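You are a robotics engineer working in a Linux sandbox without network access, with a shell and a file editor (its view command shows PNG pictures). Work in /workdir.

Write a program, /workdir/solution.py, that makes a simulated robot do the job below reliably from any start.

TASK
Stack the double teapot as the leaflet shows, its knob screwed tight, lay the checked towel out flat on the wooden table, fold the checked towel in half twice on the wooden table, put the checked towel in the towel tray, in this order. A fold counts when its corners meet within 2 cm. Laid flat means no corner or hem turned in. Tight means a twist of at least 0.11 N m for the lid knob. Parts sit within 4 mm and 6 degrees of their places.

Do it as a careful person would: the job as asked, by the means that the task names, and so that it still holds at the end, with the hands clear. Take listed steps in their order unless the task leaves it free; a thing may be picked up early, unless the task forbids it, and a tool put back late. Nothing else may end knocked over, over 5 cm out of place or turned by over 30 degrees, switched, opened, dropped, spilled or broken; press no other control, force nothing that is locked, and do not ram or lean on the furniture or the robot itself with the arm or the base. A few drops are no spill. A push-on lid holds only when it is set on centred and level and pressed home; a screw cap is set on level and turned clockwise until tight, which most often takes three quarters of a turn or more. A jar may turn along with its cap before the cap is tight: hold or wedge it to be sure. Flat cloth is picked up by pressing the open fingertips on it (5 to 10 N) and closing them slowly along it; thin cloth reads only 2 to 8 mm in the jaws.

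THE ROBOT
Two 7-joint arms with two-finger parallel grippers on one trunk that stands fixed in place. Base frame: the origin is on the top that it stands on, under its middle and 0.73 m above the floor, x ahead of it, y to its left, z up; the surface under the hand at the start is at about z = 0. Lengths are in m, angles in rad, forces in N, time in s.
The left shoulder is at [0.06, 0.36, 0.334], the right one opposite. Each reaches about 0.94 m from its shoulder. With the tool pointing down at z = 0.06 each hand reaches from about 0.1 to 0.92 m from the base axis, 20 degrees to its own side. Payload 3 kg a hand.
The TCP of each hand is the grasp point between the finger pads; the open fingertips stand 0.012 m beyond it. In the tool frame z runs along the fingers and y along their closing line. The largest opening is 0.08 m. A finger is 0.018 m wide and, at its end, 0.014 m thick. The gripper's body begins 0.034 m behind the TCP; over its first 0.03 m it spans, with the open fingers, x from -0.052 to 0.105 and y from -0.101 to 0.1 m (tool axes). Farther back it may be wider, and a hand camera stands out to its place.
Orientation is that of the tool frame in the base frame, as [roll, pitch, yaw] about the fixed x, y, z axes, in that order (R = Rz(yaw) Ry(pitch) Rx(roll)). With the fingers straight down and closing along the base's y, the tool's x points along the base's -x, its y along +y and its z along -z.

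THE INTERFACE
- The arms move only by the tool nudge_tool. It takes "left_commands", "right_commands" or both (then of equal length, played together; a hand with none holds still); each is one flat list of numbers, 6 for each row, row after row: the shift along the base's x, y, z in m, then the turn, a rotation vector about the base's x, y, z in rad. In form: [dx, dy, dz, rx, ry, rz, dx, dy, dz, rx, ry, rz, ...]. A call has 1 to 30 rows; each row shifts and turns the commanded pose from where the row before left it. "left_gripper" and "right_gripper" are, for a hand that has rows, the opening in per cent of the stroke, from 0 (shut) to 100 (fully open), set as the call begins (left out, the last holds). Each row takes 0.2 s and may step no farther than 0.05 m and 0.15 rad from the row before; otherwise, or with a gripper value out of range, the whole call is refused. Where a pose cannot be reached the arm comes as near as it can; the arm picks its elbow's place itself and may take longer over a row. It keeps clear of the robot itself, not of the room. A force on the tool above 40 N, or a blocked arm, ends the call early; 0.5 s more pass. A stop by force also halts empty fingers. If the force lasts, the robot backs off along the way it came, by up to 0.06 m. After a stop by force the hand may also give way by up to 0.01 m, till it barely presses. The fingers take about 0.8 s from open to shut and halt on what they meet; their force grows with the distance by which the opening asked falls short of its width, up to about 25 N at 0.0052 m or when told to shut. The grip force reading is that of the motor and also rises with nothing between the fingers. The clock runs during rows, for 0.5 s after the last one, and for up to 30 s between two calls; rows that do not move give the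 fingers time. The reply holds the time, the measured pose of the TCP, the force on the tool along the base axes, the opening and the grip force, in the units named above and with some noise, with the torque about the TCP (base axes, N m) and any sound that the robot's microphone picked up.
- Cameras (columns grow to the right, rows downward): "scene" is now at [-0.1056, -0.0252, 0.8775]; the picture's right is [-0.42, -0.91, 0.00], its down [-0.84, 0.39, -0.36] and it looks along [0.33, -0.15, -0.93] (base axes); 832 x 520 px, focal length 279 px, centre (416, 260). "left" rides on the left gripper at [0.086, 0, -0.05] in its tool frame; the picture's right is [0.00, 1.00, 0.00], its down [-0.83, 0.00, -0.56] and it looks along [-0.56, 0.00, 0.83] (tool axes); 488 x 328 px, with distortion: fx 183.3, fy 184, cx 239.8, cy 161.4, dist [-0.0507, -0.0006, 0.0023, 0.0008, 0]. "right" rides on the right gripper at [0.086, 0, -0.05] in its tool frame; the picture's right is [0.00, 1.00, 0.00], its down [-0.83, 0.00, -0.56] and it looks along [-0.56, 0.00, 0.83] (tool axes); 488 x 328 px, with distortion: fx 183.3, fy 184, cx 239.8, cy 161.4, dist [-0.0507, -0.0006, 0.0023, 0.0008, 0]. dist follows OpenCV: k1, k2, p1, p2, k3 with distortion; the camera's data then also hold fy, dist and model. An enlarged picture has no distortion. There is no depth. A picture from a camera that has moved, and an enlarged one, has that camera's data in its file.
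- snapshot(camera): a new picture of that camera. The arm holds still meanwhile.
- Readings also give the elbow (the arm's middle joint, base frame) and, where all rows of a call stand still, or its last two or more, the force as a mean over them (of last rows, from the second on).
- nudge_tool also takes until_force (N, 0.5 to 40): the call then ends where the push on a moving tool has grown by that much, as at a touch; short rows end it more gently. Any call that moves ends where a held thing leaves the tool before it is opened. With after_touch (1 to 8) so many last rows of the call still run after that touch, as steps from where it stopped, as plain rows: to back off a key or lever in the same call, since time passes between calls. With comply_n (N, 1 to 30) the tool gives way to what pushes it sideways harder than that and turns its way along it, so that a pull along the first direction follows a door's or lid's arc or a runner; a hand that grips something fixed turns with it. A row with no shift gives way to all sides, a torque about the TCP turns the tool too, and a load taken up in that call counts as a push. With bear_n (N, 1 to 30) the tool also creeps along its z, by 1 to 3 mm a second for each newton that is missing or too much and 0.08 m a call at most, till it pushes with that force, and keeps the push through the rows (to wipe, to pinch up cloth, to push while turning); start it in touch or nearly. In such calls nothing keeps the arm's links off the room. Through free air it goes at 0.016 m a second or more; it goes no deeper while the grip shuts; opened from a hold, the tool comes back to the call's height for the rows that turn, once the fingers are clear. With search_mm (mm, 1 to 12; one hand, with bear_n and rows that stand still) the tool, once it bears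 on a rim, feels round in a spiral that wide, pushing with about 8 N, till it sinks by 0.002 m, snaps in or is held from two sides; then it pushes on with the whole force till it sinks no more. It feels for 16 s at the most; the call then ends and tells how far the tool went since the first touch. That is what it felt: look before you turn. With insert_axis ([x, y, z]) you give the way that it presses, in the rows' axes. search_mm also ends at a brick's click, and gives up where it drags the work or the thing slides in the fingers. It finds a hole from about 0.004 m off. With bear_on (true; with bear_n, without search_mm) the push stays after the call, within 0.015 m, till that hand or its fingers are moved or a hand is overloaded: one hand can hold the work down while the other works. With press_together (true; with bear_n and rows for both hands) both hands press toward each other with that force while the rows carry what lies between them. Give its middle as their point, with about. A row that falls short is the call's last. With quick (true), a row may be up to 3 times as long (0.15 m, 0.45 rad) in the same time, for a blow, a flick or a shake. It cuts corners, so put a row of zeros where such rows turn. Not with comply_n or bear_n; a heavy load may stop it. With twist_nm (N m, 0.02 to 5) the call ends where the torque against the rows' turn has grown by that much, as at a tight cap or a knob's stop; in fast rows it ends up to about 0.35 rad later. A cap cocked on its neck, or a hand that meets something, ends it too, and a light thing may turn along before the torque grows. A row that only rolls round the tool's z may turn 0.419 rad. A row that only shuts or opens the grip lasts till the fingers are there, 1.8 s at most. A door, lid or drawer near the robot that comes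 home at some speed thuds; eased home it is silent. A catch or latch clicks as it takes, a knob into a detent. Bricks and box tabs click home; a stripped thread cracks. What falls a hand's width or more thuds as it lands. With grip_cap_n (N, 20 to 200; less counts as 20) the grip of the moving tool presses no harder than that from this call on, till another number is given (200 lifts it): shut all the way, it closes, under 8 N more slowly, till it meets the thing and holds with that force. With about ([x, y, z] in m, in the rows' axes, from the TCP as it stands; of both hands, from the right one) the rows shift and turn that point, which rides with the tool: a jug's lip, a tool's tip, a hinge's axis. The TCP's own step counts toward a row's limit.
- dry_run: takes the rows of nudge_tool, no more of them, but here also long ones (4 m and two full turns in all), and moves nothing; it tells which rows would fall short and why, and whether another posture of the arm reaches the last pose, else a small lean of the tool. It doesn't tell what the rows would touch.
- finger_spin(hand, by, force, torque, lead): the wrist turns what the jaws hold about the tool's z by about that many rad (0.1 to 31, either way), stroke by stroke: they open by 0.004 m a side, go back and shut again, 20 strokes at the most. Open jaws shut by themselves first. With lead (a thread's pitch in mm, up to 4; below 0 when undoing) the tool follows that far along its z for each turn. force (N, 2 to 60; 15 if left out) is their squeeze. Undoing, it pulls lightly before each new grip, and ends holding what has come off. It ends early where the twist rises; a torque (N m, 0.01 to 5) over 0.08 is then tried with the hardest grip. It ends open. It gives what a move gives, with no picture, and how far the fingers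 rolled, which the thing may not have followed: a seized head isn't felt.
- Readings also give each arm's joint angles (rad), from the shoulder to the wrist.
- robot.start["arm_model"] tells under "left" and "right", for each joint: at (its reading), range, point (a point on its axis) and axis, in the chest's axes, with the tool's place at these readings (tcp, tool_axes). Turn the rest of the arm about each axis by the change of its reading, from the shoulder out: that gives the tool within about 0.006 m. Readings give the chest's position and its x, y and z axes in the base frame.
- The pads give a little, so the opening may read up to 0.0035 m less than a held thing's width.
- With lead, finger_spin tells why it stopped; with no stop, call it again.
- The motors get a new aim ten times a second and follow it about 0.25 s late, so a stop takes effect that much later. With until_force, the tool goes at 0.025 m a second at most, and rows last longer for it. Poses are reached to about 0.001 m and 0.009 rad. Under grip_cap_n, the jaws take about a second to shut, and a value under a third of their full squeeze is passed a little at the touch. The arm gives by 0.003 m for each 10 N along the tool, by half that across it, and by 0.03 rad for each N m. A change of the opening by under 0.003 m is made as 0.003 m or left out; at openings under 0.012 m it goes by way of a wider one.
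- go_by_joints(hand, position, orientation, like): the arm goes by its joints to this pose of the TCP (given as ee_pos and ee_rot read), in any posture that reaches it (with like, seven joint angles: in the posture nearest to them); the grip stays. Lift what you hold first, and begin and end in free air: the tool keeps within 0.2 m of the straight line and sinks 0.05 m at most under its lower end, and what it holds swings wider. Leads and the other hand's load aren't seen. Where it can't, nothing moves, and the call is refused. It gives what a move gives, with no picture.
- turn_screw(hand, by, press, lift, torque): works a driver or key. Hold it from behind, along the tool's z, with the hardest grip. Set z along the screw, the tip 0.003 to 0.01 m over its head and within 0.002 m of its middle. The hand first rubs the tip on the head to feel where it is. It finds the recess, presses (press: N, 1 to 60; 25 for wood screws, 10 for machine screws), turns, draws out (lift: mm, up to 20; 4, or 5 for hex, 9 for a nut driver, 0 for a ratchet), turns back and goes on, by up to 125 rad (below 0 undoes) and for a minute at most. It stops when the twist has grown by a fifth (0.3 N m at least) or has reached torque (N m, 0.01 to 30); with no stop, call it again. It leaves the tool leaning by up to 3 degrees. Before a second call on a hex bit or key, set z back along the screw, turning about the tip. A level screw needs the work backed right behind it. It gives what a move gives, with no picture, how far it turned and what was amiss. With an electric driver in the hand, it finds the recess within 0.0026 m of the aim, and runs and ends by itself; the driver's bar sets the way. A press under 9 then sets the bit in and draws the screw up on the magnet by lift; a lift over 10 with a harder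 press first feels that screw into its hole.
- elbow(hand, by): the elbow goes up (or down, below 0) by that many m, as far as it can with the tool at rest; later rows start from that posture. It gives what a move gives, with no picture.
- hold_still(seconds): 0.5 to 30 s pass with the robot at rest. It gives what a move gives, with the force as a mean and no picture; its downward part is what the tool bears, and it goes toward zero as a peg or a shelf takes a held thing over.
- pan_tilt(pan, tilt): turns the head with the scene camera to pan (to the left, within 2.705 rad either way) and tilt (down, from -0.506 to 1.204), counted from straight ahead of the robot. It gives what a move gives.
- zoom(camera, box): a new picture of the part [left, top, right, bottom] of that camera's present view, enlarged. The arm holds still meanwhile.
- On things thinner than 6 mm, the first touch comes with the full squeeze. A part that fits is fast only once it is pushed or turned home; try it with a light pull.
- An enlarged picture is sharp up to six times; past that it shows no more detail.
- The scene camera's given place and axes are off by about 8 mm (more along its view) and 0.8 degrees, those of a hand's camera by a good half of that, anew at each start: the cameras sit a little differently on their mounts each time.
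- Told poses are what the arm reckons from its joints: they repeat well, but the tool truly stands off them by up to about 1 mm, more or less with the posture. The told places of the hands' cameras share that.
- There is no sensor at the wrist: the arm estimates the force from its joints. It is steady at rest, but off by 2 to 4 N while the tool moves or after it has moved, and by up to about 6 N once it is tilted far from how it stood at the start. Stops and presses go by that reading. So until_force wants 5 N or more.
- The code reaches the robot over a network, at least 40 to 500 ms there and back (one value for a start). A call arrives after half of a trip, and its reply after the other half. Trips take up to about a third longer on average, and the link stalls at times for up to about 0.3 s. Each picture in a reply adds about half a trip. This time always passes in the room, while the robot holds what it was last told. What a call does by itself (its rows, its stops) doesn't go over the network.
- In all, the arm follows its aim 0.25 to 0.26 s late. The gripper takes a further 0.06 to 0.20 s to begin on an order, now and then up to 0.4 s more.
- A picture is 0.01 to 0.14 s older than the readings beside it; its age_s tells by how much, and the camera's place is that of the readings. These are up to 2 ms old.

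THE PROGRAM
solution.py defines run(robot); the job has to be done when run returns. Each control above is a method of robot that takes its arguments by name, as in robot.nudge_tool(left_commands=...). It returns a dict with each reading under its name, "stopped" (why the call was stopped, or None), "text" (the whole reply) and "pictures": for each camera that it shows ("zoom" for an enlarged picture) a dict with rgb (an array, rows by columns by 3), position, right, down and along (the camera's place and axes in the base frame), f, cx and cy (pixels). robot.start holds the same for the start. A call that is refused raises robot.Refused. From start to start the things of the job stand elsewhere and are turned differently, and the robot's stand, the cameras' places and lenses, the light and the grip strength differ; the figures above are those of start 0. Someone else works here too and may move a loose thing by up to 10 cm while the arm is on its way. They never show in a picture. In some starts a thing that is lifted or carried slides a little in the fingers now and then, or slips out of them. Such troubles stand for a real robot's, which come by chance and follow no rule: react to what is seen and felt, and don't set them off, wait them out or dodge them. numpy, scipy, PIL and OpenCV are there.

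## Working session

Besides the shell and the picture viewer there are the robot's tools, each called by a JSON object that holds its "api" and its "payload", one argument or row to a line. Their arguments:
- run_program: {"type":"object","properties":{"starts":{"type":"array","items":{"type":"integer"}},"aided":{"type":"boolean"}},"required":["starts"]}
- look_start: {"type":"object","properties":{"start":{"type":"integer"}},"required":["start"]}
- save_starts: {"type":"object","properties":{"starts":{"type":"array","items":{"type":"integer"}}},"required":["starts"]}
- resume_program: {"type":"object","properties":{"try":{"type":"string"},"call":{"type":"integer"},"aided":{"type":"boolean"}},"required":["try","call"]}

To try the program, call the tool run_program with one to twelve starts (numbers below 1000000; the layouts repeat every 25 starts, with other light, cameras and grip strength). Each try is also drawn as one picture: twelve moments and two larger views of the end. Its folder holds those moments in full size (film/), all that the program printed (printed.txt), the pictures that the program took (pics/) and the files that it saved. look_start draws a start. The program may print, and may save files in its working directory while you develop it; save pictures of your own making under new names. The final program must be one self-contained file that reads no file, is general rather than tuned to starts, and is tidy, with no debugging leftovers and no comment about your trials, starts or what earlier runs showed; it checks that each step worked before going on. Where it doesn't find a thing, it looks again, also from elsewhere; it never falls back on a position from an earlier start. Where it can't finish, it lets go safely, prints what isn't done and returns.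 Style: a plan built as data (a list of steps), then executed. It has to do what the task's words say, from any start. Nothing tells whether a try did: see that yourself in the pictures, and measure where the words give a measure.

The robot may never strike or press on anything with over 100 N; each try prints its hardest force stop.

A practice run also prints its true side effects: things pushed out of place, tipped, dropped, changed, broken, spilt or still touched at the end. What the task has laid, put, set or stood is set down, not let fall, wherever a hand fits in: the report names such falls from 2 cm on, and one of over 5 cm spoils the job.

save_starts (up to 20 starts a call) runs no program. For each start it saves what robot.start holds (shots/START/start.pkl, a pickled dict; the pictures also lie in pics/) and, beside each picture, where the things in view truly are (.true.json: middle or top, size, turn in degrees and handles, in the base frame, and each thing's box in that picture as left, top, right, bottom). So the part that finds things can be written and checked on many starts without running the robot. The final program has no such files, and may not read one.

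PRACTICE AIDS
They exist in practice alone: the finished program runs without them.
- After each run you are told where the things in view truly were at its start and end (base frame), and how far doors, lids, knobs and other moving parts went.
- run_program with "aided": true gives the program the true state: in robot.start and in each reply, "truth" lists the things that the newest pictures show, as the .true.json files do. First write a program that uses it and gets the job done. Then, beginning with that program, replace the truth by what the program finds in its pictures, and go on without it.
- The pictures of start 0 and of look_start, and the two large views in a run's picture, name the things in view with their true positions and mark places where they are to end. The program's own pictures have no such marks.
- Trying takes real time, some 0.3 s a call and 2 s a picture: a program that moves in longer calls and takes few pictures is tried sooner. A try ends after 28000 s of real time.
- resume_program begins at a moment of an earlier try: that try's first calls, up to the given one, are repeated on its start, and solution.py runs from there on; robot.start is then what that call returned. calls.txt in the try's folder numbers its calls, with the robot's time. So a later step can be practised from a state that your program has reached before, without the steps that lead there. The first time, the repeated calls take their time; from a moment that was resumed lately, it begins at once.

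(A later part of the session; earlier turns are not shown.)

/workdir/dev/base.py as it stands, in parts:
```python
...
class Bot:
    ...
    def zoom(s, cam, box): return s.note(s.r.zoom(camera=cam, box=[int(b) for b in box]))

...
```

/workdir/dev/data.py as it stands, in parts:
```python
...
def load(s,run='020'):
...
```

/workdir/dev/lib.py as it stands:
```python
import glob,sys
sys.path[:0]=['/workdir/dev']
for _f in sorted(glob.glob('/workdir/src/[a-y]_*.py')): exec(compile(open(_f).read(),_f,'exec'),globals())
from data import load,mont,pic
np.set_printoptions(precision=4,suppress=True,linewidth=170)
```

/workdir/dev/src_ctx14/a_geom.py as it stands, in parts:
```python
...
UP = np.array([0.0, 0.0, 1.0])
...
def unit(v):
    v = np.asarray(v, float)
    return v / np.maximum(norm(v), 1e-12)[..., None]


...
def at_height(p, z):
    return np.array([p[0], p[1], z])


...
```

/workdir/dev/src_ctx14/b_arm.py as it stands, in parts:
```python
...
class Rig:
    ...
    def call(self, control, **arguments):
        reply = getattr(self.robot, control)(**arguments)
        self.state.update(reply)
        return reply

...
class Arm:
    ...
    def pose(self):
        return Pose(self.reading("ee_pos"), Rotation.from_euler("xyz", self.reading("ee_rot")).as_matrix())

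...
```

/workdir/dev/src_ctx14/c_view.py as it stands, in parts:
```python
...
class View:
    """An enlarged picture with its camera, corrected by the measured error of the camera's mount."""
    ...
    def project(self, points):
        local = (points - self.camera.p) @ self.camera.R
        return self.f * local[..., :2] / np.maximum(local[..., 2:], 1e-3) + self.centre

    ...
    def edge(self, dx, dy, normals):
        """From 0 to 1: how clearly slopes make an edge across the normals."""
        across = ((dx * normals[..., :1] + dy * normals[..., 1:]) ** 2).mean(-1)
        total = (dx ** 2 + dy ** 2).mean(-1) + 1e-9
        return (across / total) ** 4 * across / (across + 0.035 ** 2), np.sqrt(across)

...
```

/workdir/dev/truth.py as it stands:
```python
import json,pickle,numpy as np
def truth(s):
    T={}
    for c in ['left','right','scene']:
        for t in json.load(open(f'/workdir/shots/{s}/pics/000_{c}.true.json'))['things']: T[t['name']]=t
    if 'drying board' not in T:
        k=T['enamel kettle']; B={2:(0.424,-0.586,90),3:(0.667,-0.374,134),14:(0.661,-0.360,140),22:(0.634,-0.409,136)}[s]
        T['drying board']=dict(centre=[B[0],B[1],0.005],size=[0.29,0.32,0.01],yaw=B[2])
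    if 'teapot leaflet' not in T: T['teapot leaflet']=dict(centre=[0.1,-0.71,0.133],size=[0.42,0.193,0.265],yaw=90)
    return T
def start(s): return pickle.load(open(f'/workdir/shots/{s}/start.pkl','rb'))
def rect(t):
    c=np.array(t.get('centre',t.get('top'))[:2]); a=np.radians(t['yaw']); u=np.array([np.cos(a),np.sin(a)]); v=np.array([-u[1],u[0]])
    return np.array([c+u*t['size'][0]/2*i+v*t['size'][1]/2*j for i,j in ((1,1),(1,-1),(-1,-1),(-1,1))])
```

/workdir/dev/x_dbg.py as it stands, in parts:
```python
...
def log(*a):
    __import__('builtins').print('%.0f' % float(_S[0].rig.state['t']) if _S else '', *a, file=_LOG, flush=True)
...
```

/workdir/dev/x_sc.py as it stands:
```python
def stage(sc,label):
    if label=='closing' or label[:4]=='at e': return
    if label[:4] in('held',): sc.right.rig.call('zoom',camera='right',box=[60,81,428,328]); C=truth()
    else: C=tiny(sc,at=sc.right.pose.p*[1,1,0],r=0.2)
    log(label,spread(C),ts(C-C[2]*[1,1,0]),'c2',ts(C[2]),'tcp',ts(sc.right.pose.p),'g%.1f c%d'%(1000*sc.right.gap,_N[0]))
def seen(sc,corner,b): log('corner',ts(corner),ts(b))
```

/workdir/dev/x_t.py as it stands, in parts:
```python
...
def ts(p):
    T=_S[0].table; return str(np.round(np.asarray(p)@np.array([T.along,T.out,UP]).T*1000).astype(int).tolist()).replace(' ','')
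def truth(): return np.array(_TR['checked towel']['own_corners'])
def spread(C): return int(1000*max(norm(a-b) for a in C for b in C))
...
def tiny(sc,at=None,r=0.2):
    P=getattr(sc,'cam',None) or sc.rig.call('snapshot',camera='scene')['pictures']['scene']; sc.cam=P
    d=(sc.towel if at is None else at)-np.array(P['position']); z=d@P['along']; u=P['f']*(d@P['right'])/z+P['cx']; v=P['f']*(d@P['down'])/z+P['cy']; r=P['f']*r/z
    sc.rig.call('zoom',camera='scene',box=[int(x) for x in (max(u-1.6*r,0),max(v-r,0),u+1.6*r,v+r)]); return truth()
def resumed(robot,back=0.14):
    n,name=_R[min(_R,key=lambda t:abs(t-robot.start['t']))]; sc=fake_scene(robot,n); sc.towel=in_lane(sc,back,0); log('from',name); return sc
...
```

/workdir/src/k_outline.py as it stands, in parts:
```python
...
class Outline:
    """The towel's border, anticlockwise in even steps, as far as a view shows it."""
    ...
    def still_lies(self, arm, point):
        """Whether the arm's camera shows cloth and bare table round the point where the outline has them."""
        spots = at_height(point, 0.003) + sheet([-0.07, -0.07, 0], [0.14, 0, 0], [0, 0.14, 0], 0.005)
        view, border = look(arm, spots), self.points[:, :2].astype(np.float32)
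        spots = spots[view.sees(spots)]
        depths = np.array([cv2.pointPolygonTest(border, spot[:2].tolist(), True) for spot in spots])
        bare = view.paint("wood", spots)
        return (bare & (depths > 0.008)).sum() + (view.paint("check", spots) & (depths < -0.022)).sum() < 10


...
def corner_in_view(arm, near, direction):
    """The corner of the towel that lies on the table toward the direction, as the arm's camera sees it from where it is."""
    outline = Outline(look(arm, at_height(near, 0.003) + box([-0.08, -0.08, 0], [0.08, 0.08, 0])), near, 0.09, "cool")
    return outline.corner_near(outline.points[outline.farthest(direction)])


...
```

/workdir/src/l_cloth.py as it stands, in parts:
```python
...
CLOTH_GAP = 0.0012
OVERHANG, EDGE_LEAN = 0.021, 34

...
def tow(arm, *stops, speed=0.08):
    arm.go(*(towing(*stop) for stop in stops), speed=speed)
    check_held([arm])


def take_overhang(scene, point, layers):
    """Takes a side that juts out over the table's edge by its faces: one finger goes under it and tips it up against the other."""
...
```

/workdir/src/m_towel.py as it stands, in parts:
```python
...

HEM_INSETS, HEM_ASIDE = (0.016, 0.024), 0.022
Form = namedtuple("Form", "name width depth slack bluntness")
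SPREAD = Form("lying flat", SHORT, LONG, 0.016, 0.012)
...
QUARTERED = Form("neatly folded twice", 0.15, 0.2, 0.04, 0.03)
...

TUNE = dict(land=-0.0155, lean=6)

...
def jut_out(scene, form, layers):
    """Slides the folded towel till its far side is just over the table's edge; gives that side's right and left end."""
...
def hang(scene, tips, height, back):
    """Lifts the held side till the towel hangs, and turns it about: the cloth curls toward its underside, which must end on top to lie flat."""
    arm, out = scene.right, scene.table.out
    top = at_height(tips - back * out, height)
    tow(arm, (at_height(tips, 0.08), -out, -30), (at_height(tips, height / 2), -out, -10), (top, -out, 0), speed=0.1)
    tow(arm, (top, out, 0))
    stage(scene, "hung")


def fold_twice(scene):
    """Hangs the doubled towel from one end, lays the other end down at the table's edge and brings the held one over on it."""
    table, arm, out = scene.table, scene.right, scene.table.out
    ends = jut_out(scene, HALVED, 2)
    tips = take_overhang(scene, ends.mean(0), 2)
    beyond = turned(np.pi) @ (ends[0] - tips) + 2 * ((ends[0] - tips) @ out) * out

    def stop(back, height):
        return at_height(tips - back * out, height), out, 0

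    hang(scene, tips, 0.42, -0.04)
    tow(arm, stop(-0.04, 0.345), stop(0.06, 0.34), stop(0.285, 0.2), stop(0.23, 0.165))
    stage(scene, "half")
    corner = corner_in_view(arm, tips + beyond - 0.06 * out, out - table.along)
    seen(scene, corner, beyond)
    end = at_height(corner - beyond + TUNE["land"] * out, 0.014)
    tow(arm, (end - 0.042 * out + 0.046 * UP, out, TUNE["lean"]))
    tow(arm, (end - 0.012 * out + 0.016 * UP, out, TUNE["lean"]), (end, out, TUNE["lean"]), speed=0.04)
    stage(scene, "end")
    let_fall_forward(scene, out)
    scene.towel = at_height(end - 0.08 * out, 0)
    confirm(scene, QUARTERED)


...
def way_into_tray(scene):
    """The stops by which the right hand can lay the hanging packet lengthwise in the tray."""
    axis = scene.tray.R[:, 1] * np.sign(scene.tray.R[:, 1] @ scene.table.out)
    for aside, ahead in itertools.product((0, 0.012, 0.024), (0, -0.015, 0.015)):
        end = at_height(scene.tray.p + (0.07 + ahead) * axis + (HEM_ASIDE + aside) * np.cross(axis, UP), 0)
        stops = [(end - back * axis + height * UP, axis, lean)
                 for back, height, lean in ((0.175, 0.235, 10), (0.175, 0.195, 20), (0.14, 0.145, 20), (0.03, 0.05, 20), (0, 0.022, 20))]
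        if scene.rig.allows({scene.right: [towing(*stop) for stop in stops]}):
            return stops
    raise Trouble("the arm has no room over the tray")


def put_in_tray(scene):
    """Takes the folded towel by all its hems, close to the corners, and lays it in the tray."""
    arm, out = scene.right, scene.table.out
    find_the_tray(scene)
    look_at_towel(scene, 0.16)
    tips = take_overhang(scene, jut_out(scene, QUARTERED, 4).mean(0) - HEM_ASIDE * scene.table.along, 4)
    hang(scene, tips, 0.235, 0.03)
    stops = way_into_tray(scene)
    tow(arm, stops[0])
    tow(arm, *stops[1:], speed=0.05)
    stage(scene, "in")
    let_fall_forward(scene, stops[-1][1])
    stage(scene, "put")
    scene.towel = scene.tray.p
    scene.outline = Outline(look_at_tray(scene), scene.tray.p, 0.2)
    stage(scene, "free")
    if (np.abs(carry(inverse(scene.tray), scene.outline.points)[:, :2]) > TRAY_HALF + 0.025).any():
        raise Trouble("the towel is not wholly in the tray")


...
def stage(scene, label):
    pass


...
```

```bash
cd /workdir; cat runs/145*/log.txt; C=4 dev/last 12 0.65 145
```

```text
123 from 139:5:56
125   see 0.0600 [145 410 140 396] mis 21 c3 F1 [-5,12,0] [1,13,0] e412
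138   slide [-1,46,0]
143   see 0.0602 [144 406 147 405] mis 19 c12 F1 [-5,13,0] [1,13,0] e413
160 held 2 404 [[-4,404,17],[1,13,1],[0,0,1],[0,396,8]] c2 [416,28,1] tcp [350,417,20] g2.9 c23
172 hung 400 [[6,16,434],[15,-19,39],[0,0,34],[81,33,400]] c2 [288,456,34] tcp [351,450,432] g2.7 c27
182 half 258 [[18,-185,180],[22,-4,1],[0,0,1],[81,-160,131]] c2 [271,377,1] tcp [350,180,177] g2.7 c30
182 corner [272,381,0] [-76,22,0]
190 end 86 [[21,-15,24],[22,-4,1],[0,0,1],[62,-59,3]] c2 [272,378,1] tcp [347,345,26] g2.7 c34
198   see 0.0320 [172 207 154 200] mis 5 c39 F2 87 [[13,-15,4],[21,-4,1],[0,0,1],[62,-62,3]] z27
198 PACKET c39
207   see 0.0320 [172 207 154 200] mis 5 c45 F2 87 [[13,-15,4],[21,-4,1],[0,0,1],[62,-62,3]] z27
220   slide [3,51,0]
224   see 0.0318 [172 205 153 199] mis 6 c54 F2 85 [[13,-14,3],[21,-3,1],[0,0,-4],[62,-59,3]] z26
242 held 4 82 [[9,-13,19],[21,-8,17],[0,0,19],[59,-56,3]] c2 [276,431,19] tcp [327,419,24] g4.3 c65
252 hung 81 [[-12,11,245],[-16,1,246],[0,0,250],[-58,3,193]] c2 [375,378,250] tcp [327,382,249] g3.6 c68
268 in 70 [[-12,8,27],[-16,1,33],[0,0,37],[-57,-35,14]] c2 [99,269,37] tcp [50,274,34] g4.1 c73
272 put 83 [[-11,-1,5],[-13,-11,8],[0,0,11],[-56,-62,15]] c2 [98,302,11] tcp [51,298,88] g50.3 c76
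278 free 83 [[-11,-1,5],[-13,-11,8],[0,0,11],[-56,-62,15]] c2 [98,302,11] tcp [147,201,420] g79.9 c80
```

View /workdir/pics/m0.png

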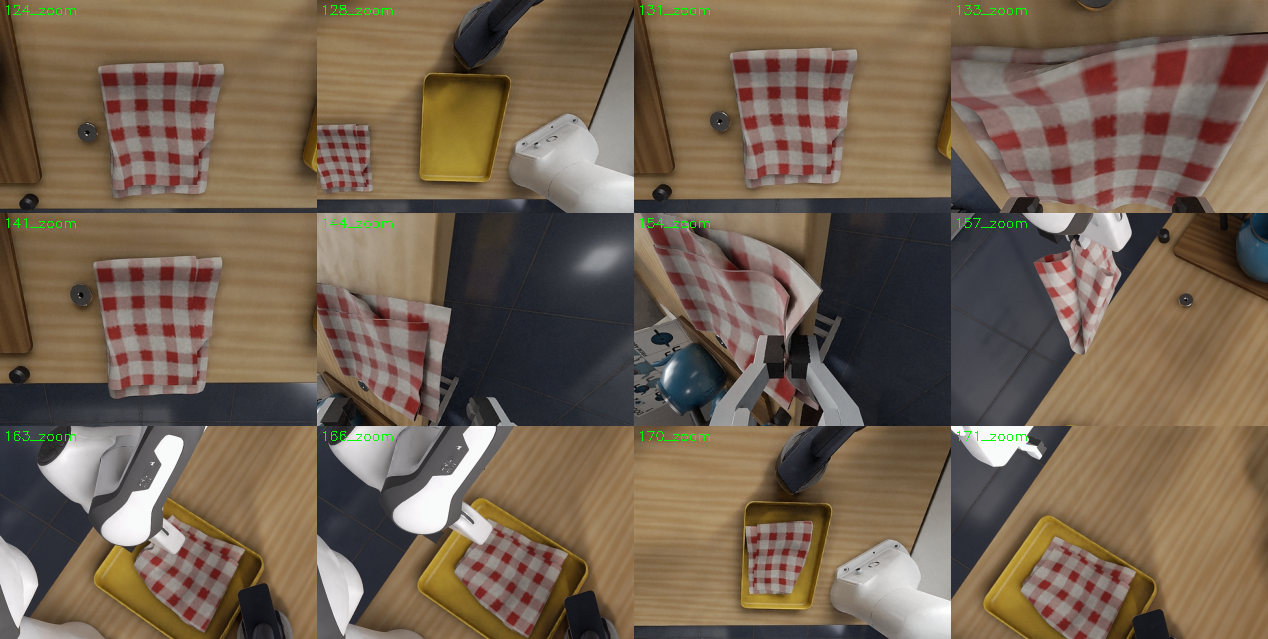

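```bash
cd /workdir
python - <<'E'
p='src/m_towel.py'; s=open(p).read()
s=s.replace("    tips = take_overhang(scene, ends.mean(0), 2)\n","    tips = take_overhang(scene, ends[0] + WING * unit(ends[1] - ends[0]), 2)\n")
s=s.replace("(0.016, 0.024), 0.022","(0.016, 0.024), 0.022\nWING = 0.052")
s=s.replace('''    tow(arm, (top, out, 0))
''','''    stage(scene, "lifted")
    tow(arm, (top, out, 0))
''')
s=s.replace("corner_in_view(arm, tips + beyond - 0.06 * out, out - table.along)","corner_in_view(arm, tips + beyond - 0.06 * out - 0.03 * table.along, out - table.along)")
s=s.replace("land=-0.0155","land=-0.009")
open(p,'w').write(s)
p='src/l_cloth.py'; s=open(p).read()
s=s.replace("OVERHANG, EDGE_LEAN = 0.021, 34","OVERHANG, EDGE_LEAN = 0.025, 34"); open(p,'w').write(s)
E
cat > dev/x_e.py <<'E'
def run(robot):
    sc=resumed(robot,0.21); fold_twice(sc); log('PACKET c%d'%_N[0])
E
./mx dev/x_w.py dev/x_sc.py
```

```text
(no output)
```

{"api": "resume_program", "payload": {
  "try": "139_start5",
  "call": 56,
  "aided": true
}}

```text
start 5: the program ran to its end; ended at 200 s after 40 calls; force stops 0; side effects: none; picture: runs/146_start5/film.png
truly, at the start (base frame, m): enamel kettle middle [0.559, -0.315, 0.06], turned 45.0 degrees; enamel teapot middle [0.733, -0.476, 0.045], turned 49.0 degrees; tea strainer middle [0.85, -0.352, 0.032], turned -153.0 degrees; teapot lid middle [0.762, -0.23, 0.026], turned 89.0 degrees; knob collar middle [0.516, -0.124, 0.004], turned 52.0 degrees; lid knob middle [0.677, -0.117, 0.01], turned -78.0 degrees; checked towel middle [0.387, -0.03, 0.01], its own corners [[0.573, -0.005, 0.001], [0.36, 0.169, 0.001], [0.385, -0.038, 0.012], [0.399, -0.235, 0.002]], 60% lying open; wooden table top [0.265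, -0.251, 0.0], turned 135.0 degrees; towel tray top [0.156, 0.129, 0.004], turned 133.0 degrees; teapot leaflet middle [0.49, -0.661, 0.133], turned 138.0 degrees; drying board middle [0.622, -0.339, 0.005], turned 135.0 degrees
truly, at the end (base frame, m): enamel kettle middle [0.559, -0.315, 0.06], turned 45.0 degrees; enamel teapot middle [0.733, -0.476, 0.045], turned 49.0 degrees; tea strainer middle [0.85, -0.352, 0.032], turned -153.0 degrees; teapot lid middle [0.762, -0.23, 0.026], turned 89.0 degrees; knob collar middle [0.516, -0.124, 0.004], turned 52.0 degrees; lid knob middle [0.677, -0.117, 0.01], turned -78.0 degrees; checked towel middle [0.47, -0.066, 0.007], its own corners [[0.492, 0.044, 0.012], [0.488, 0.043, 0.001], [0.485, 0.055, 0.001], [0.483, 0.047, 0.013]], 27% lying open; wooden table top [0.265, -0.251, 0.0], turned 135.0 degrees; towel tray top [0.156, 0.129, 0.004], turned 133.0 degrees
```

```bash
cd /workdir; cat runs/146*/log.txt; C=4 dev/last 7 0.65 146
```

```text
123 from 139:5:56
125   see 0.0600 [145 410 140 396] mis 21 c3 F1 [-5,12,0] [1,13,0] e412
138   slide [-1,50,0]
143   see 0.0601 [145 406 146 404] mis 21 c12 F1 [-4,13,0] [1,13,0] e413
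160 held 2 400 [[-4,400,23],[1,12,1],[0,0,1],[-1,395,14]] c2 [417,31,1] tcp [376,417,21] g2.7 c23
167 lifted 402 [[-21,-10,441],[-7,6,45],[0,0,39],[-18,-22,433]] c2 [435,465,39] tcp [375,449,431] g2.7 c26
174 hung 403 [[21,6,441],[7,-8,44],[0,0,38],[12,21,432]] c2 [319,442,38] tcp [377,451,431] g2.7 c28
184 half 277 [[34,-202,188],[11,-5,1],[0,0,1],[24,-202,181]] c2 [304,379,1] tcp [375,179,178] g2.7 c31
184 corner [304,384,0] [-52,26,0]
191 end 50 [[15,-30,38],[11,-6,1],[0,0,1],[6,-24,31]] c2 [304,382,1] tcp [355,351,28] g2.9 c35
200   see 0.0311 [171 203 147 194] mis 9 c40 F2 17 [[13,-3,12],[11,-6,1],[0,0,1],[4,-7,13]] z34
200 PACKET c40
```

View /workdir/pics/m0.png

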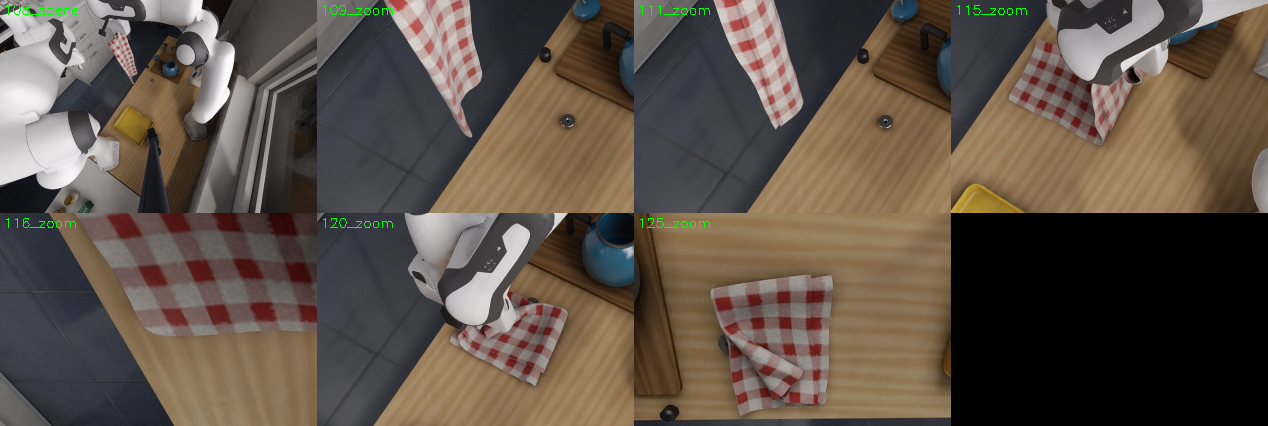

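```bash
cd /workdir
python - <<'E'
p='src/m_towel.py'; s=open(p).read()
s=s.replace("WING = 0.052","WING = 0.071")
s=s.replace("tow(arm, (at_height(tips, 0.08), -out, -30), (at_height(tips, height / 2), -out, -10), (top, -out, 0), speed=0.1)",
"tow(arm, (at_height(tips - 0.02 * out, 0.55 * height), -out, -EDGE_LEAN))\n    stage(scene, \"mid\")\n    tow(arm, (top, -out, 0))")
s=s.replace("tips + beyond - 0.06 * out - 0.03 * table.along","tips + beyond - 0.06 * out")
open(p,'w').write(s)
E
cat > dev/x_sc.py <<'E'
def stage(sc,label):
    if label=='closing' or label[:4]=='at e': return
    if label[:4] in('held','mid','lift','hung'): sc.right.rig.call('zoom',camera='right',box=[0,0,488,328]); C=truth()
    else: C=tiny(sc,at=sc.right.pose.p*[1,1,0],r=0.2)
    log(label,spread(C),ts(C-sc.right.pose.p),'tcp',ts(sc.right.pose.p),'g%.1f c%d'%(1000*sc.right.gap,_N[0]))
def seen(sc,corner,b): log('corner',ts(corner),ts(b))
E
./mx dev/x_w.py dev/x_sc.py
```

```text
(no output)
```

{"api": "resume_program", "payload": {
  "try": "139_start5",
  "call": 56,
  "aided": true
}}

```text
start 5: the program ran to its end; ended at 202 s after 42 calls; force stops 0; side effects: none; picture: runs/147_start5/film.png
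truly, at the start (base frame, m): enamel kettle middle [0.559, -0.315, 0.06], turned 45.0 degrees; enamel teapot middle [0.733, -0.476, 0.045], turned 49.0 degrees; tea strainer middle [0.85, -0.352, 0.032], turned -153.0 degrees; teapot lid middle [0.762, -0.23, 0.026], turned 89.0 degrees; knob collar middle [0.516, -0.124, 0.004], turned 52.0 degrees; lid knob middle [0.677, -0.117, 0.01], turned -78.0 degrees; checked towel middle [0.387, -0.03, 0.01], its own corners [[0.573, -0.005, 0.001], [0.36, 0.169, 0.001], [0.385, -0.038, 0.012], [0.399, -0.235, 0.002]], 60% lying open; wooden table top [0.265, -0.251, 0.0], turned 135.0 degrees; towel tray top [0.156, 0.129, 0.004], turned 133.0 degrees; teapot leaflet middle [0.49, -0.661, 0.133], turned 138.0 degrees; drying board middle [0.622, -0.339, 0.005], turned 135.0 degrees
truly, at the end (base frame, m): enamel kettle middle [0.559, -0.315, 0.06], turned 45.0 degrees; enamel teapot middle [0.733, -0.476, 0.045], turned 49.0 degrees; tea strainer middle [0.85, -0.352, 0.032], turned -153.0 degrees; teapot lid middle [0.762, -0.23, 0.026], turned 89.0 degrees; knob collar middle [0.516, -0.124, 0.004], turned 52.0 degrees; lid knob middle [0.677, -0.117, 0.01], turned -78.0 degrees; checked towel middle [0.461, -0.048, 0.005], its own corners [[0.486, 0.064, 0.01], [0.471, 0.059, 0.001], [0.474, 0.073, 0.001], [0.478, 0.068, 0.011]], 28% lying open; wooden table top [0.265, -0.251, 0.0], turned 135.0 degrees; towel tray top [0.156, 0.129, 0.004], turned 133.0 degrees
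```

```bash
cd /workdir; cat runs/147*/log.txt; C=4 dev/last 9 0.65 147
```

```text
123 from 139:5:56
125   see 0.0600 [145 410 140 396] mis 21 c3 F1 [-5,12,0] [1,13,0] e412
138   slide [-1,50,0]
143   see 0.0596 [145 400 144 408] mis 19 c12 F1 [-6,13,-3] [1,13,0] e412
160 held 2 400 [[54,23,3],[64,-366,-19],[62,-378,-19],[57,16,-8]] tcp [357,418,20] g2.8 c23
164 mid 363 [[21,44,-14],[65,-225,-241],[65,-237,-241],[21,35,-24]] tcp [357,395,242] g2.8 c25
168 lifted 403 [[55,17,13],[45,22,-382],[59,11,-390],[57,19,5]] tcp [357,451,432] g2.8 c27
175 hung 403 [[-55,-8,14],[-41,-28,-382],[-64,-8,-390],[-64,-12,5]] tcp [358,451,432] g2.8 c29
185 half 286 [[-53,-13,14],[-65,188,-176],[-73,200,-176],[-61,-18,3]] tcp [357,180,178] g2.8 c33
185 corner [283,384,0] [-71,27,0]
193 end 51 [[-55,4,13],[-63,21,-26],[-71,33,-26],[-63,16,6]] tcp [354,349,27] g2.8 c37
201   see 0.0318 [172 204 157 197] mis 24 c42 F2 18 [[15,2,10],[8,-12,1],[0,0,1],[6,-1,11]] z27
201 PACKET c42
```

View /workdir/pics/m0.png

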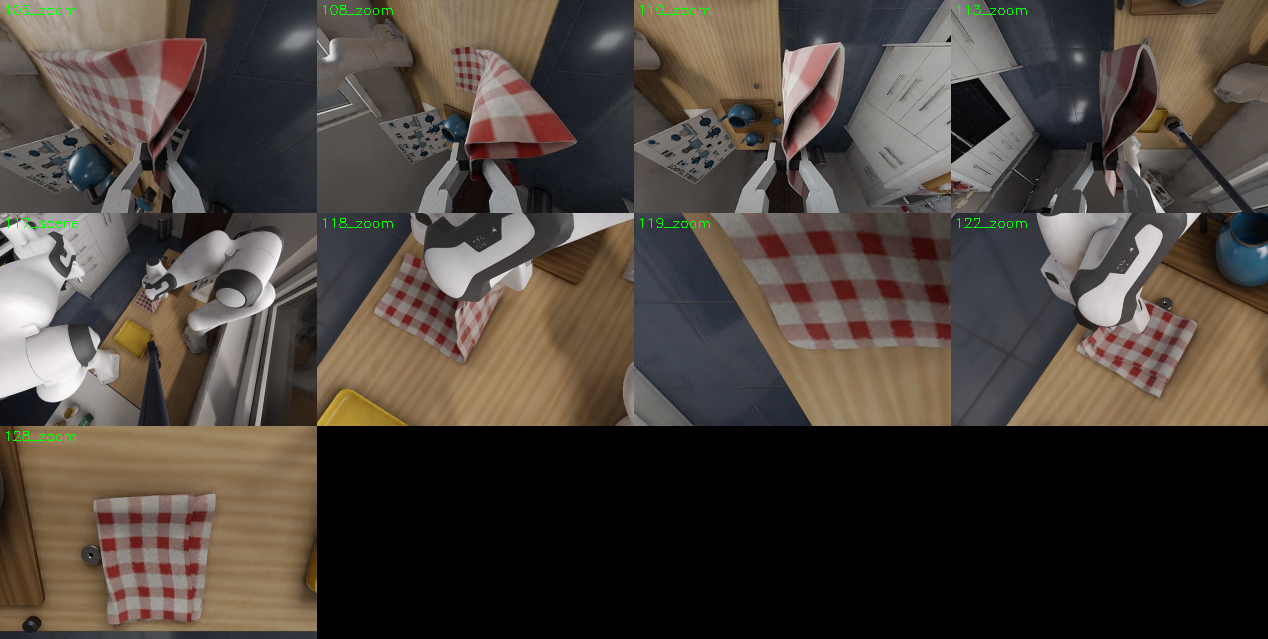

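```bash
cd /workdir
python - <<'E'
p='src/m_towel.py'; s=open(p).read()
s=s.replace("-out, -EDGE_LEAN))\n    stage(scene, \"mid\")","-out, -26))\n    stage(scene, \"mid\")")
s=s.replace('''corner - beyond + TUNE["land"] * out, 0.014)''','''corner - beyond - 0.015 * out - 0.006 * table.along, 0.014)''')
s=s.replace('TUNE["lean"]','6').replace("TUNE = dict(land=-0.009, lean=6)\n\n\n","")
s=s.replace("(HEM_ASIDE + aside) * np.cross(axis, UP)","aside * np.cross(axis, UP)").replace("itertools.product((0, 0.012, 0.024), (0, -0.015, 0.015))","itertools.product((0.008, 0.02, 0.032), (0, -0.015, 0.015))")
s=s.replace('''    tips = take_overhang(scene, jut_out(scene, QUARTERED, 4).mean(0) - HEM_ASIDE * scene.table.along, 4)
''','''    ends = jut_out(scene, QUARTERED, 4)
    tips = take_overhang(scene, ends[1] + 0.055 * unit(ends[0] - ends[1]), 4)
''')
s=s.replace("HEM_INSETS, HEM_ASIDE = (0.016, 0.024), 0.022","HEM_INSETS = 0.016, 0.024")
open(p,'w').write(s)
E
for s in 9 17 22 18; do echo "== $s"; head -12 runs/119_start$s/log.txt | cut -c1-150; done; cat runs/119_start9/calls.txt | head -20 | tr '\n' ';'; ls runs/119_start9/pics/*.png runs/119_start17/pics/*.png | xargs -n1 basename | tr '\n' ' '; sed -n 35,62p src/c_view.py
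```

```text
== 9
12 TROUBLE lay | the towel is no longer where it was c0-6
32 TROUBLE lay | the towel is no longer where it was c10-16
== 17
14 TROUBLE lay | the towel is no longer where it was c0-6
33 TROUBLE lay | the towel is no longer where it was c10-16
== 22
8 TROUBLE lay | the towel's hem is out of reach c0-5
12 TROUBLE lay | the towel's hem is out of reach c5-8
== 18
42    spike in row 1 (right hand 22
43    spike in row 1 (right hand 24
47   pinch l 2.7 (F2 z0.1) r 2.3 (F-2 z-0.1)
78   see 0.1128 [293 392 274 392] mis 15 c39 open 0.98 top 0.009 z [1 1]
78 TROUBLE lay | the towel is not lying flat c12-39
80   see 0.1127 [292 391 273 395] mis 15 c42 open 0.98 top 0.009 z [1 1]
100   pinch l 3.1 (F2 z0.0) r 3.1 (F2 z-0.2)
130   see 0.1140 [293 395 280 401] mis 16 c64 open 0.99 top 0.014 z [4 1]
151   pinch l 2.7 (F2 z0.3) r 2.7 (F3 z-0.1)
170   see 0.0594 [300 199 304 202] mis 8 c83 F1 [-10,-3,-4] [-25,7,6] hem [4,-3,-4]
202   scoop l 4.3 (F4 z-0.1) r 4.7 (F6 z-0.1)
260   see 0.0314 [154 192 157 188] mis 12 c144 F2 24 [[6,5,16],[-4,2,7],[20,-1,1],[-2,6,1]] z25
1 2.6 s nudge_tool;2 5.0 s nudge_tool;3 5.3 s zoom;4 8.2 s nudge_tool;5 12.4 s nudge_tool;6 12.6 s zoom;7 13.9 s nudge_tool;8 15.5 s nudge_tool;9 16.8 s nudge_tool;10 18.4 s nudge_tool;11 22.5 s nudge_tool;12 24.9 s nudge_tool;13 25.1 s zoom;14 29.0 s nudge_tool;15 32.0 s nudge_tool;16 32.2 s zoom;17 33.5 s nudge_tool;18 35.0 s nudge_tool;19 36.2 s nudge_tool;20 37.7 s nudge_tool;000_left.png 000_right.png 000_scene.png 004_zoom.png 008_zoom.png 017_zoom.png 021_zoom.png 000_left.png 000_right.png 000_scene.png 004_zoom.png 008_zoom.png 017_zoom.png 021_zoom.png     values = hues(rgb).reshape(-1, 2)
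    wood = np.array([0.24, -0.4])
    for reach in (0.25, 0.15, 0.08, 0.08):
        wood = np.median(np.vstack([values[norm(values - wood) < reach], wood]), axis=0)
    return wood


def colour_classes(rgb, wood):
    red, blue = np.moveaxis(hues(rgb) - wood, -1, 0)
    cool = blue > 0.16 - 0.15 * np.clip(red, -0.4, 0)
    grey = cool & (red > -0.42) & (red < 0.05)
    wooden = ~cool & (blue > -0.5) & (red > -0.2) & (red < 0.4)
    level = rgb.mean(2) / np.median(rgb.mean(2)[wooden] if wooden.any() else rgb)
    reddish = (red > 0.2) & (blue > 0.15)
    white = np.median(blue[reddish]) if reddish.sum() > 30 else 0.37
    cloth = (blue > 0.6 * white) & (blue < white + 0.1 + 0.2 * np.maximum(red, 0)) & (red > -0.5 * white - 0.09) & (level > 0.2)
    cloth |= (red > 0.2) & (blue > 0.22 * white) & (blue < white + 0.3) & (level > 0.15)
    classes = dict(wood=wooden, cool=cool, grey=grey, dark=grey & (level < 0.85), light=grey & (level > 0.6), blue=cool & (red < -0.42),
                   yellow=(blue <= -0.5) & (red < 0.18), cloth=cloth, check=cloth & (blue > 0.8 * white) & (red > 0.13 - 0.5 * white))
    return {name: mask.astype(np.float32) for name, mask in classes.items()}


class View:
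    """An enlarged picture with its camera, corrected by the measured error of the camera's mount."""

    def __init__(self, picture, mount, wood):
        self.told = Pose(np.array(picture["position"]), Rotation.from_matrix(
            np.column_stack([picture[key] for key in ("right", "down", "along")])).as_matrix())
```

```bash
cd /workdir; cat > dev/t_still.py <<'E'
import sys; sys.path.insert(0,'/workdir/dev')
from t_corner import *
M={int(f.split('start')[1].split('/')[0]):json.load(open(f)) for f in sorted(glob.glob('/workdir/runs/*/mount.json'))}
def V(run,st,c):
    base='/workdir/runs/%s_start%d/pics/%03d_zoom'%(run,st,c); P=json.load(open(base+'.json')); P['rgb']=cv2.imread(base+'.png')[...,::-1].copy(); return View(P,np.array(M[st][0]),np.array(M[st][1])),P
ims=[]
for run,st,a,b in (('119',9,4,8),('119',17,4,8),('119',22,4,4)):
    if st==22: a=b=int(sorted(glob.glob('/workdir/runs/119_start22/pics/*zoom.png'))[0].split('/')[-1][:3])
    v,P=V(run,st,a); al=np.array(P['along']); mid=np.array(P['position'])-al*P['position'][2]/al[2]; o=Outline(v,mid,0.35)
    for c in sorted({a,b}):
        v,P=V(run,st,c); im=np.clip(P['rgb']*(110/P['rgb'].mean()),0,255).astype(np.uint8)
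        for p in v.project(o.points+UP*0.003):
            if abs(p).max()<1000: cv2.circle(im,tuple(int(x+.5) for x in p),1,(0,255,0),-1)
        ims.append(im)
        if c!=a: ims.append((np.dstack([v.colours['check'],v.colours['wood'],v.colours['cloth']])*255).astype(np.uint8))
ims.append(ims[0]*0)
cv2.imwrite('/workdir/pics/m0.png',cv2.resize(np.vstack([np.hstack(ims[:4]),np.hstack(ims[4:])])[...,::-1],None,fx=.65,fy=.65,interpolation=cv2.INTER_AREA))
E
python dev/t_still.py
```

```text
(no output)
```

View /workdir/pics/m0.png

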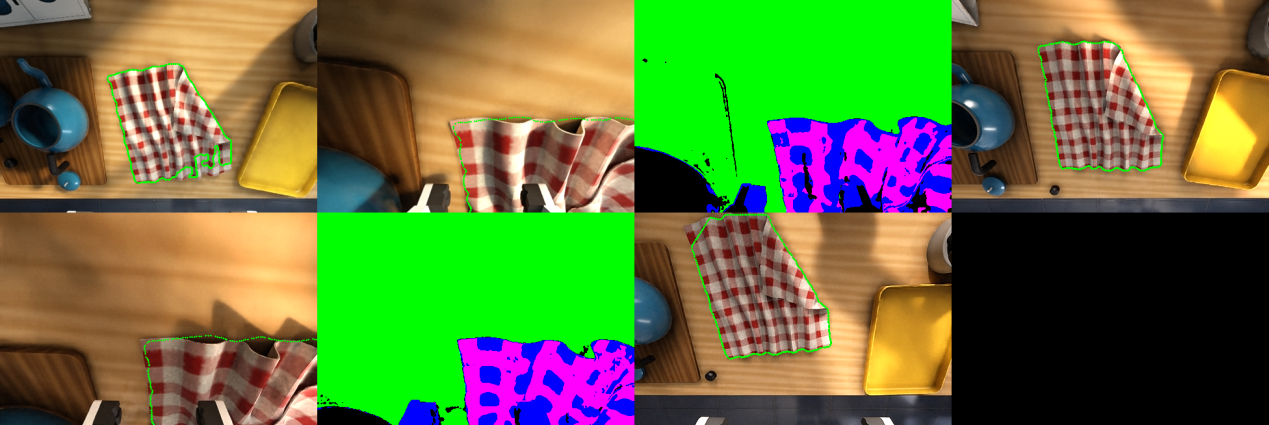

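```bash
cd /workdir; sed -i 's/(depths < -0.022)).sum() < 10/(depths < -0.022)).sum() < 28/' src/k_outline.py; cat dev/t_lay.py | head -50; cat dev/lib.py; grep -n "see\|slide" runs/119_start22/log.txt
```

```text
from mock import *
for n in range(25):
    b,sc=build(n,np.random.default_rng(0)); sc.things=finished_stack(sc); C=np.array(truth(n)['checked towel']['own_corners'])*[1,1,0]; pts=sc.obstacles(); ends=C[[0,3]]; out=[]; T=sc.table
    f=lambda p:(int(1000*(p@T.along-lane(sc))),int(1000*(p@T.out-T.edge)))
    lib.slide=lambda s,a,p:out.append('slide %s %s %s'%tuple(f(x.p) for x in p))
    try:
        for _ in range(3):
            g=[hem_grip(sc,i,ends,pts) for i in (0,1)]
            if None not in g: break
            ends=shift_hem(sc,ends,pts); out+=[f(e) for e in ends]
        sc.rig.follow({sc.right:[within_reach(sc.right,Pose(sc.things[KETTLE].p+UP*0.3,tool_rot(sc.right.azimuth(sc.things[KETTLE].p)+2)))],sc.left:[PARKED]})
        sc.travel(sc.left,PARKED); sc.travel(sc.right,overhead(sc,in_lane(sc,0.2,0),0.365))
        for a,p in zip(sc.arms[::-1],g[::-1]): sc.travel(a,shifted(p,UP*0.05),gap=0.05)
    except Trouble as t: print(n,out,t); continue
    if out: print(n,*out,[int(np.degrees(angle_between(p.R[:,2],-UP))+.5) for p in g])
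import glob,sys
sys.path[:0]=['/workdir/dev']
for _f in sorted(glob.glob('/workdir/src/[a-y]_*.py')): exec(compile(open(_f).read(),_f,'exec'),globals())
from data import load,mont,pic
np.set_printoptions(precision=4,suppress=True,linewidth=170)
```

```bash
cd /workdir; cat dev/mock.py; sed -i "s/lib.slide=lambda s,a,p:/lib.slide=lambda s,p:/" dev/t_lay.py; time python dev/t_lay.py 2>&1 | tail -30
```

```text
"""Planner test without vision or physics: python dev/mock.py [layouts]"""
import sys; sys.path.insert(0,'/workdir/dev')
import lib; from lib import *
from truth import truth,start
G=lib.__dict__; exec(open('/workdir/src/z_plan.py').read(),G)
N={KETTLE:'enamel kettle',TEAPOT:'enamel teapot',STRAINER:'tea strainer',LID:'teapot lid',KNOB:'lid knob',COLLAR:'knob collar'}
class Bot:
    class Refused(Exception): pass
    def __init__(s,st): s.start={k:v for k,v in st.items() if k!='pictures'}; s.st=dict(s.start); s.rows=0; s.out=0
    def nudge_tool(s,**a):
        for h in('left','right'):
            if h+'_commands' not in a: continue
            p=np.array(s.st[h+'_ee_pos']); R=Rotation.from_euler('xyz',s.st[h+'_ee_rot']).as_matrix(); arm=getattr(s.scene,h)
            for r in np.reshape(a[h+'_commands'],(-1,6)):
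                assert norm(r[:3])<=0.05 and (norm(r[3:])<=0.15 or norm(r[3:5])<1e-9 and abs(r[5])<=0.419),r
                p=p+r[:3]; R=turn(r[3:])@R; s.rows+=1; s.out=max(s.out,arm.joints(Pose(p,R))[2]-0.712)
            s.st[h+'_ee_pos']=p; s.st[h+'_ee_rot']=Rotation.from_matrix(R).as_euler('xyz')
            if h+'_gripper' in a:
                g=a[h+'_gripper']*0.0008
                if g==0:
                    k=min(s.scene.things,key=lambda k:norm(carry(s.scene.things[k],UP*(HANDLING[k].touch if k in HANDLING else 9))-p)); g=HANDLING[k].width
                s.st[h+'_finger_gap']=g
        return dict(s.st,stopped=None,text='')
def build(n,rng,jitter=0):
    T=truth(n); b=Bot(start(n)); sc=b.scene=Scene(b); sy=rad(T['wooden table']['yaw']-90)
    tb=Table.__new__(Table); tb.facing=sy; tb.out,tb.along=heading(sy),heading(sy-np.pi/2); c=np.array(T['wooden table']['top']); tb.edge=c@tb.out+0.395
    tb.top=(abs((GRID-c)@tb.out)<0.395)&(abs((GRID-c)@tb.along)<0.69); sc.table=tb
    sc.board=Pose(at_height(T['drying board']['centre'],0),turned(rad(T['drying board']['yaw']-90)))
    t=T['teapot leaflet']; R=turned(rad(t['yaw']-90)); sc.leaflet=Pose(at_height(t['centre'],0)+R@[0.0965,0,0],R)
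    t=T['towel tray']; sc.tray=Pose(at_height(t.get('top',t.get('centre')),0),turned(rad(t['yaw'])))
    for k,m in N.items():
        t=T[m]; c=np.array(t['centre']); l=carry(inverse(sc.board),c); e=abs(l[:2])-BOARD_HALF
        d=np.r_[np.maximum(e,0)*np.sign(l[:2]),0] if (e>0).all() else np.eye(3)[e.argmax()]*np.sign(l[e.argmax()]); d=sc.board.R@unit(d)
        if t['tilt']>60: d=heading(rng.uniform(0,7))
        R=swing(UP,np.cos(rad(t['tilt']))*UP+np.sin(rad(t['tilt']))*d)@turned(rad(t['yaw'])); p=c-R@k.centre; p[2]=t['foot_top_z'][0]-(k.solid@R[2]).min()
        sc.things[k]=Pose(p,R)
    pts=sc.obstacles(); tb.bare=tb.top&(cKDTree(pts[:,:2]).query(GRID[...,:2])[0]>0.015)&(norm(GRID-T['checked towel']['centre'])>0.17)
    return b,sc
def m_inspect(scene,kind,pose): close_views(scene,kind,pose); scene.things[kind]=pose; return True
G.update(look=lambda *a:None,inspect=m_inspect,fit=lambda k,p,*a,**kw:(1,p[0]),seen_in_hand=lambda *a:None,quality=lambda *a:1,feel_way=lambda arm,g,*a,**k:arm.go(g) or True)
_pick=G['pick']; notes=[]
def m_pick(sc,k,tool):
    notes.append('%s%.0f/%.0f'%(k.name[:2],np.degrees(angle_between(-tool.R[:,2],sc.things[k].R[:,2])),np.degrees(angle_between(tool.R[:,2],-UP)))); _pick(sc,k,tool)
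G['pick']=m_pick
if __name__=='__main__':
    import time
    for i,n in enumerate([int(a) for a in sys.argv[1:]] or range(25)):
        b,sc=build(n,np.random.default_rng(i)); notes.clear(); t0=time.time()
        sc.rig.follow({sc.right:[overhead(sc,sc.things[KETTLE].p,0.25)]}); b.out=0
        try:
            for step in G['PLAN'][1:7]: step.action(sc,*step.arguments)
        except Trouble as t: notes.append('TROUBLE '+str(t))
        print(n,*notes,'rows',b.rows,'out %.3f'%b.out,'%.0fs'%(time.time()-t0))
2 slide (72, -71) (-15, -96) (-26, -58) (8, -17) (87, -294) [0, 0]
10 slide (69, -134) (12, -171) (-48, -68) (-25, -19) (121, -267) [0, 0]
16 slide (68, -79) (-16, -114) (-31, -77) (-1, -32) (108, -299) [0, 8]
24 slide (76, -114) (14, -144) (-16, -70) (13, -25) (125, -291) [0, 0]
real	0m8.620s
user	0m8.570s
sys	0m0.176s
```

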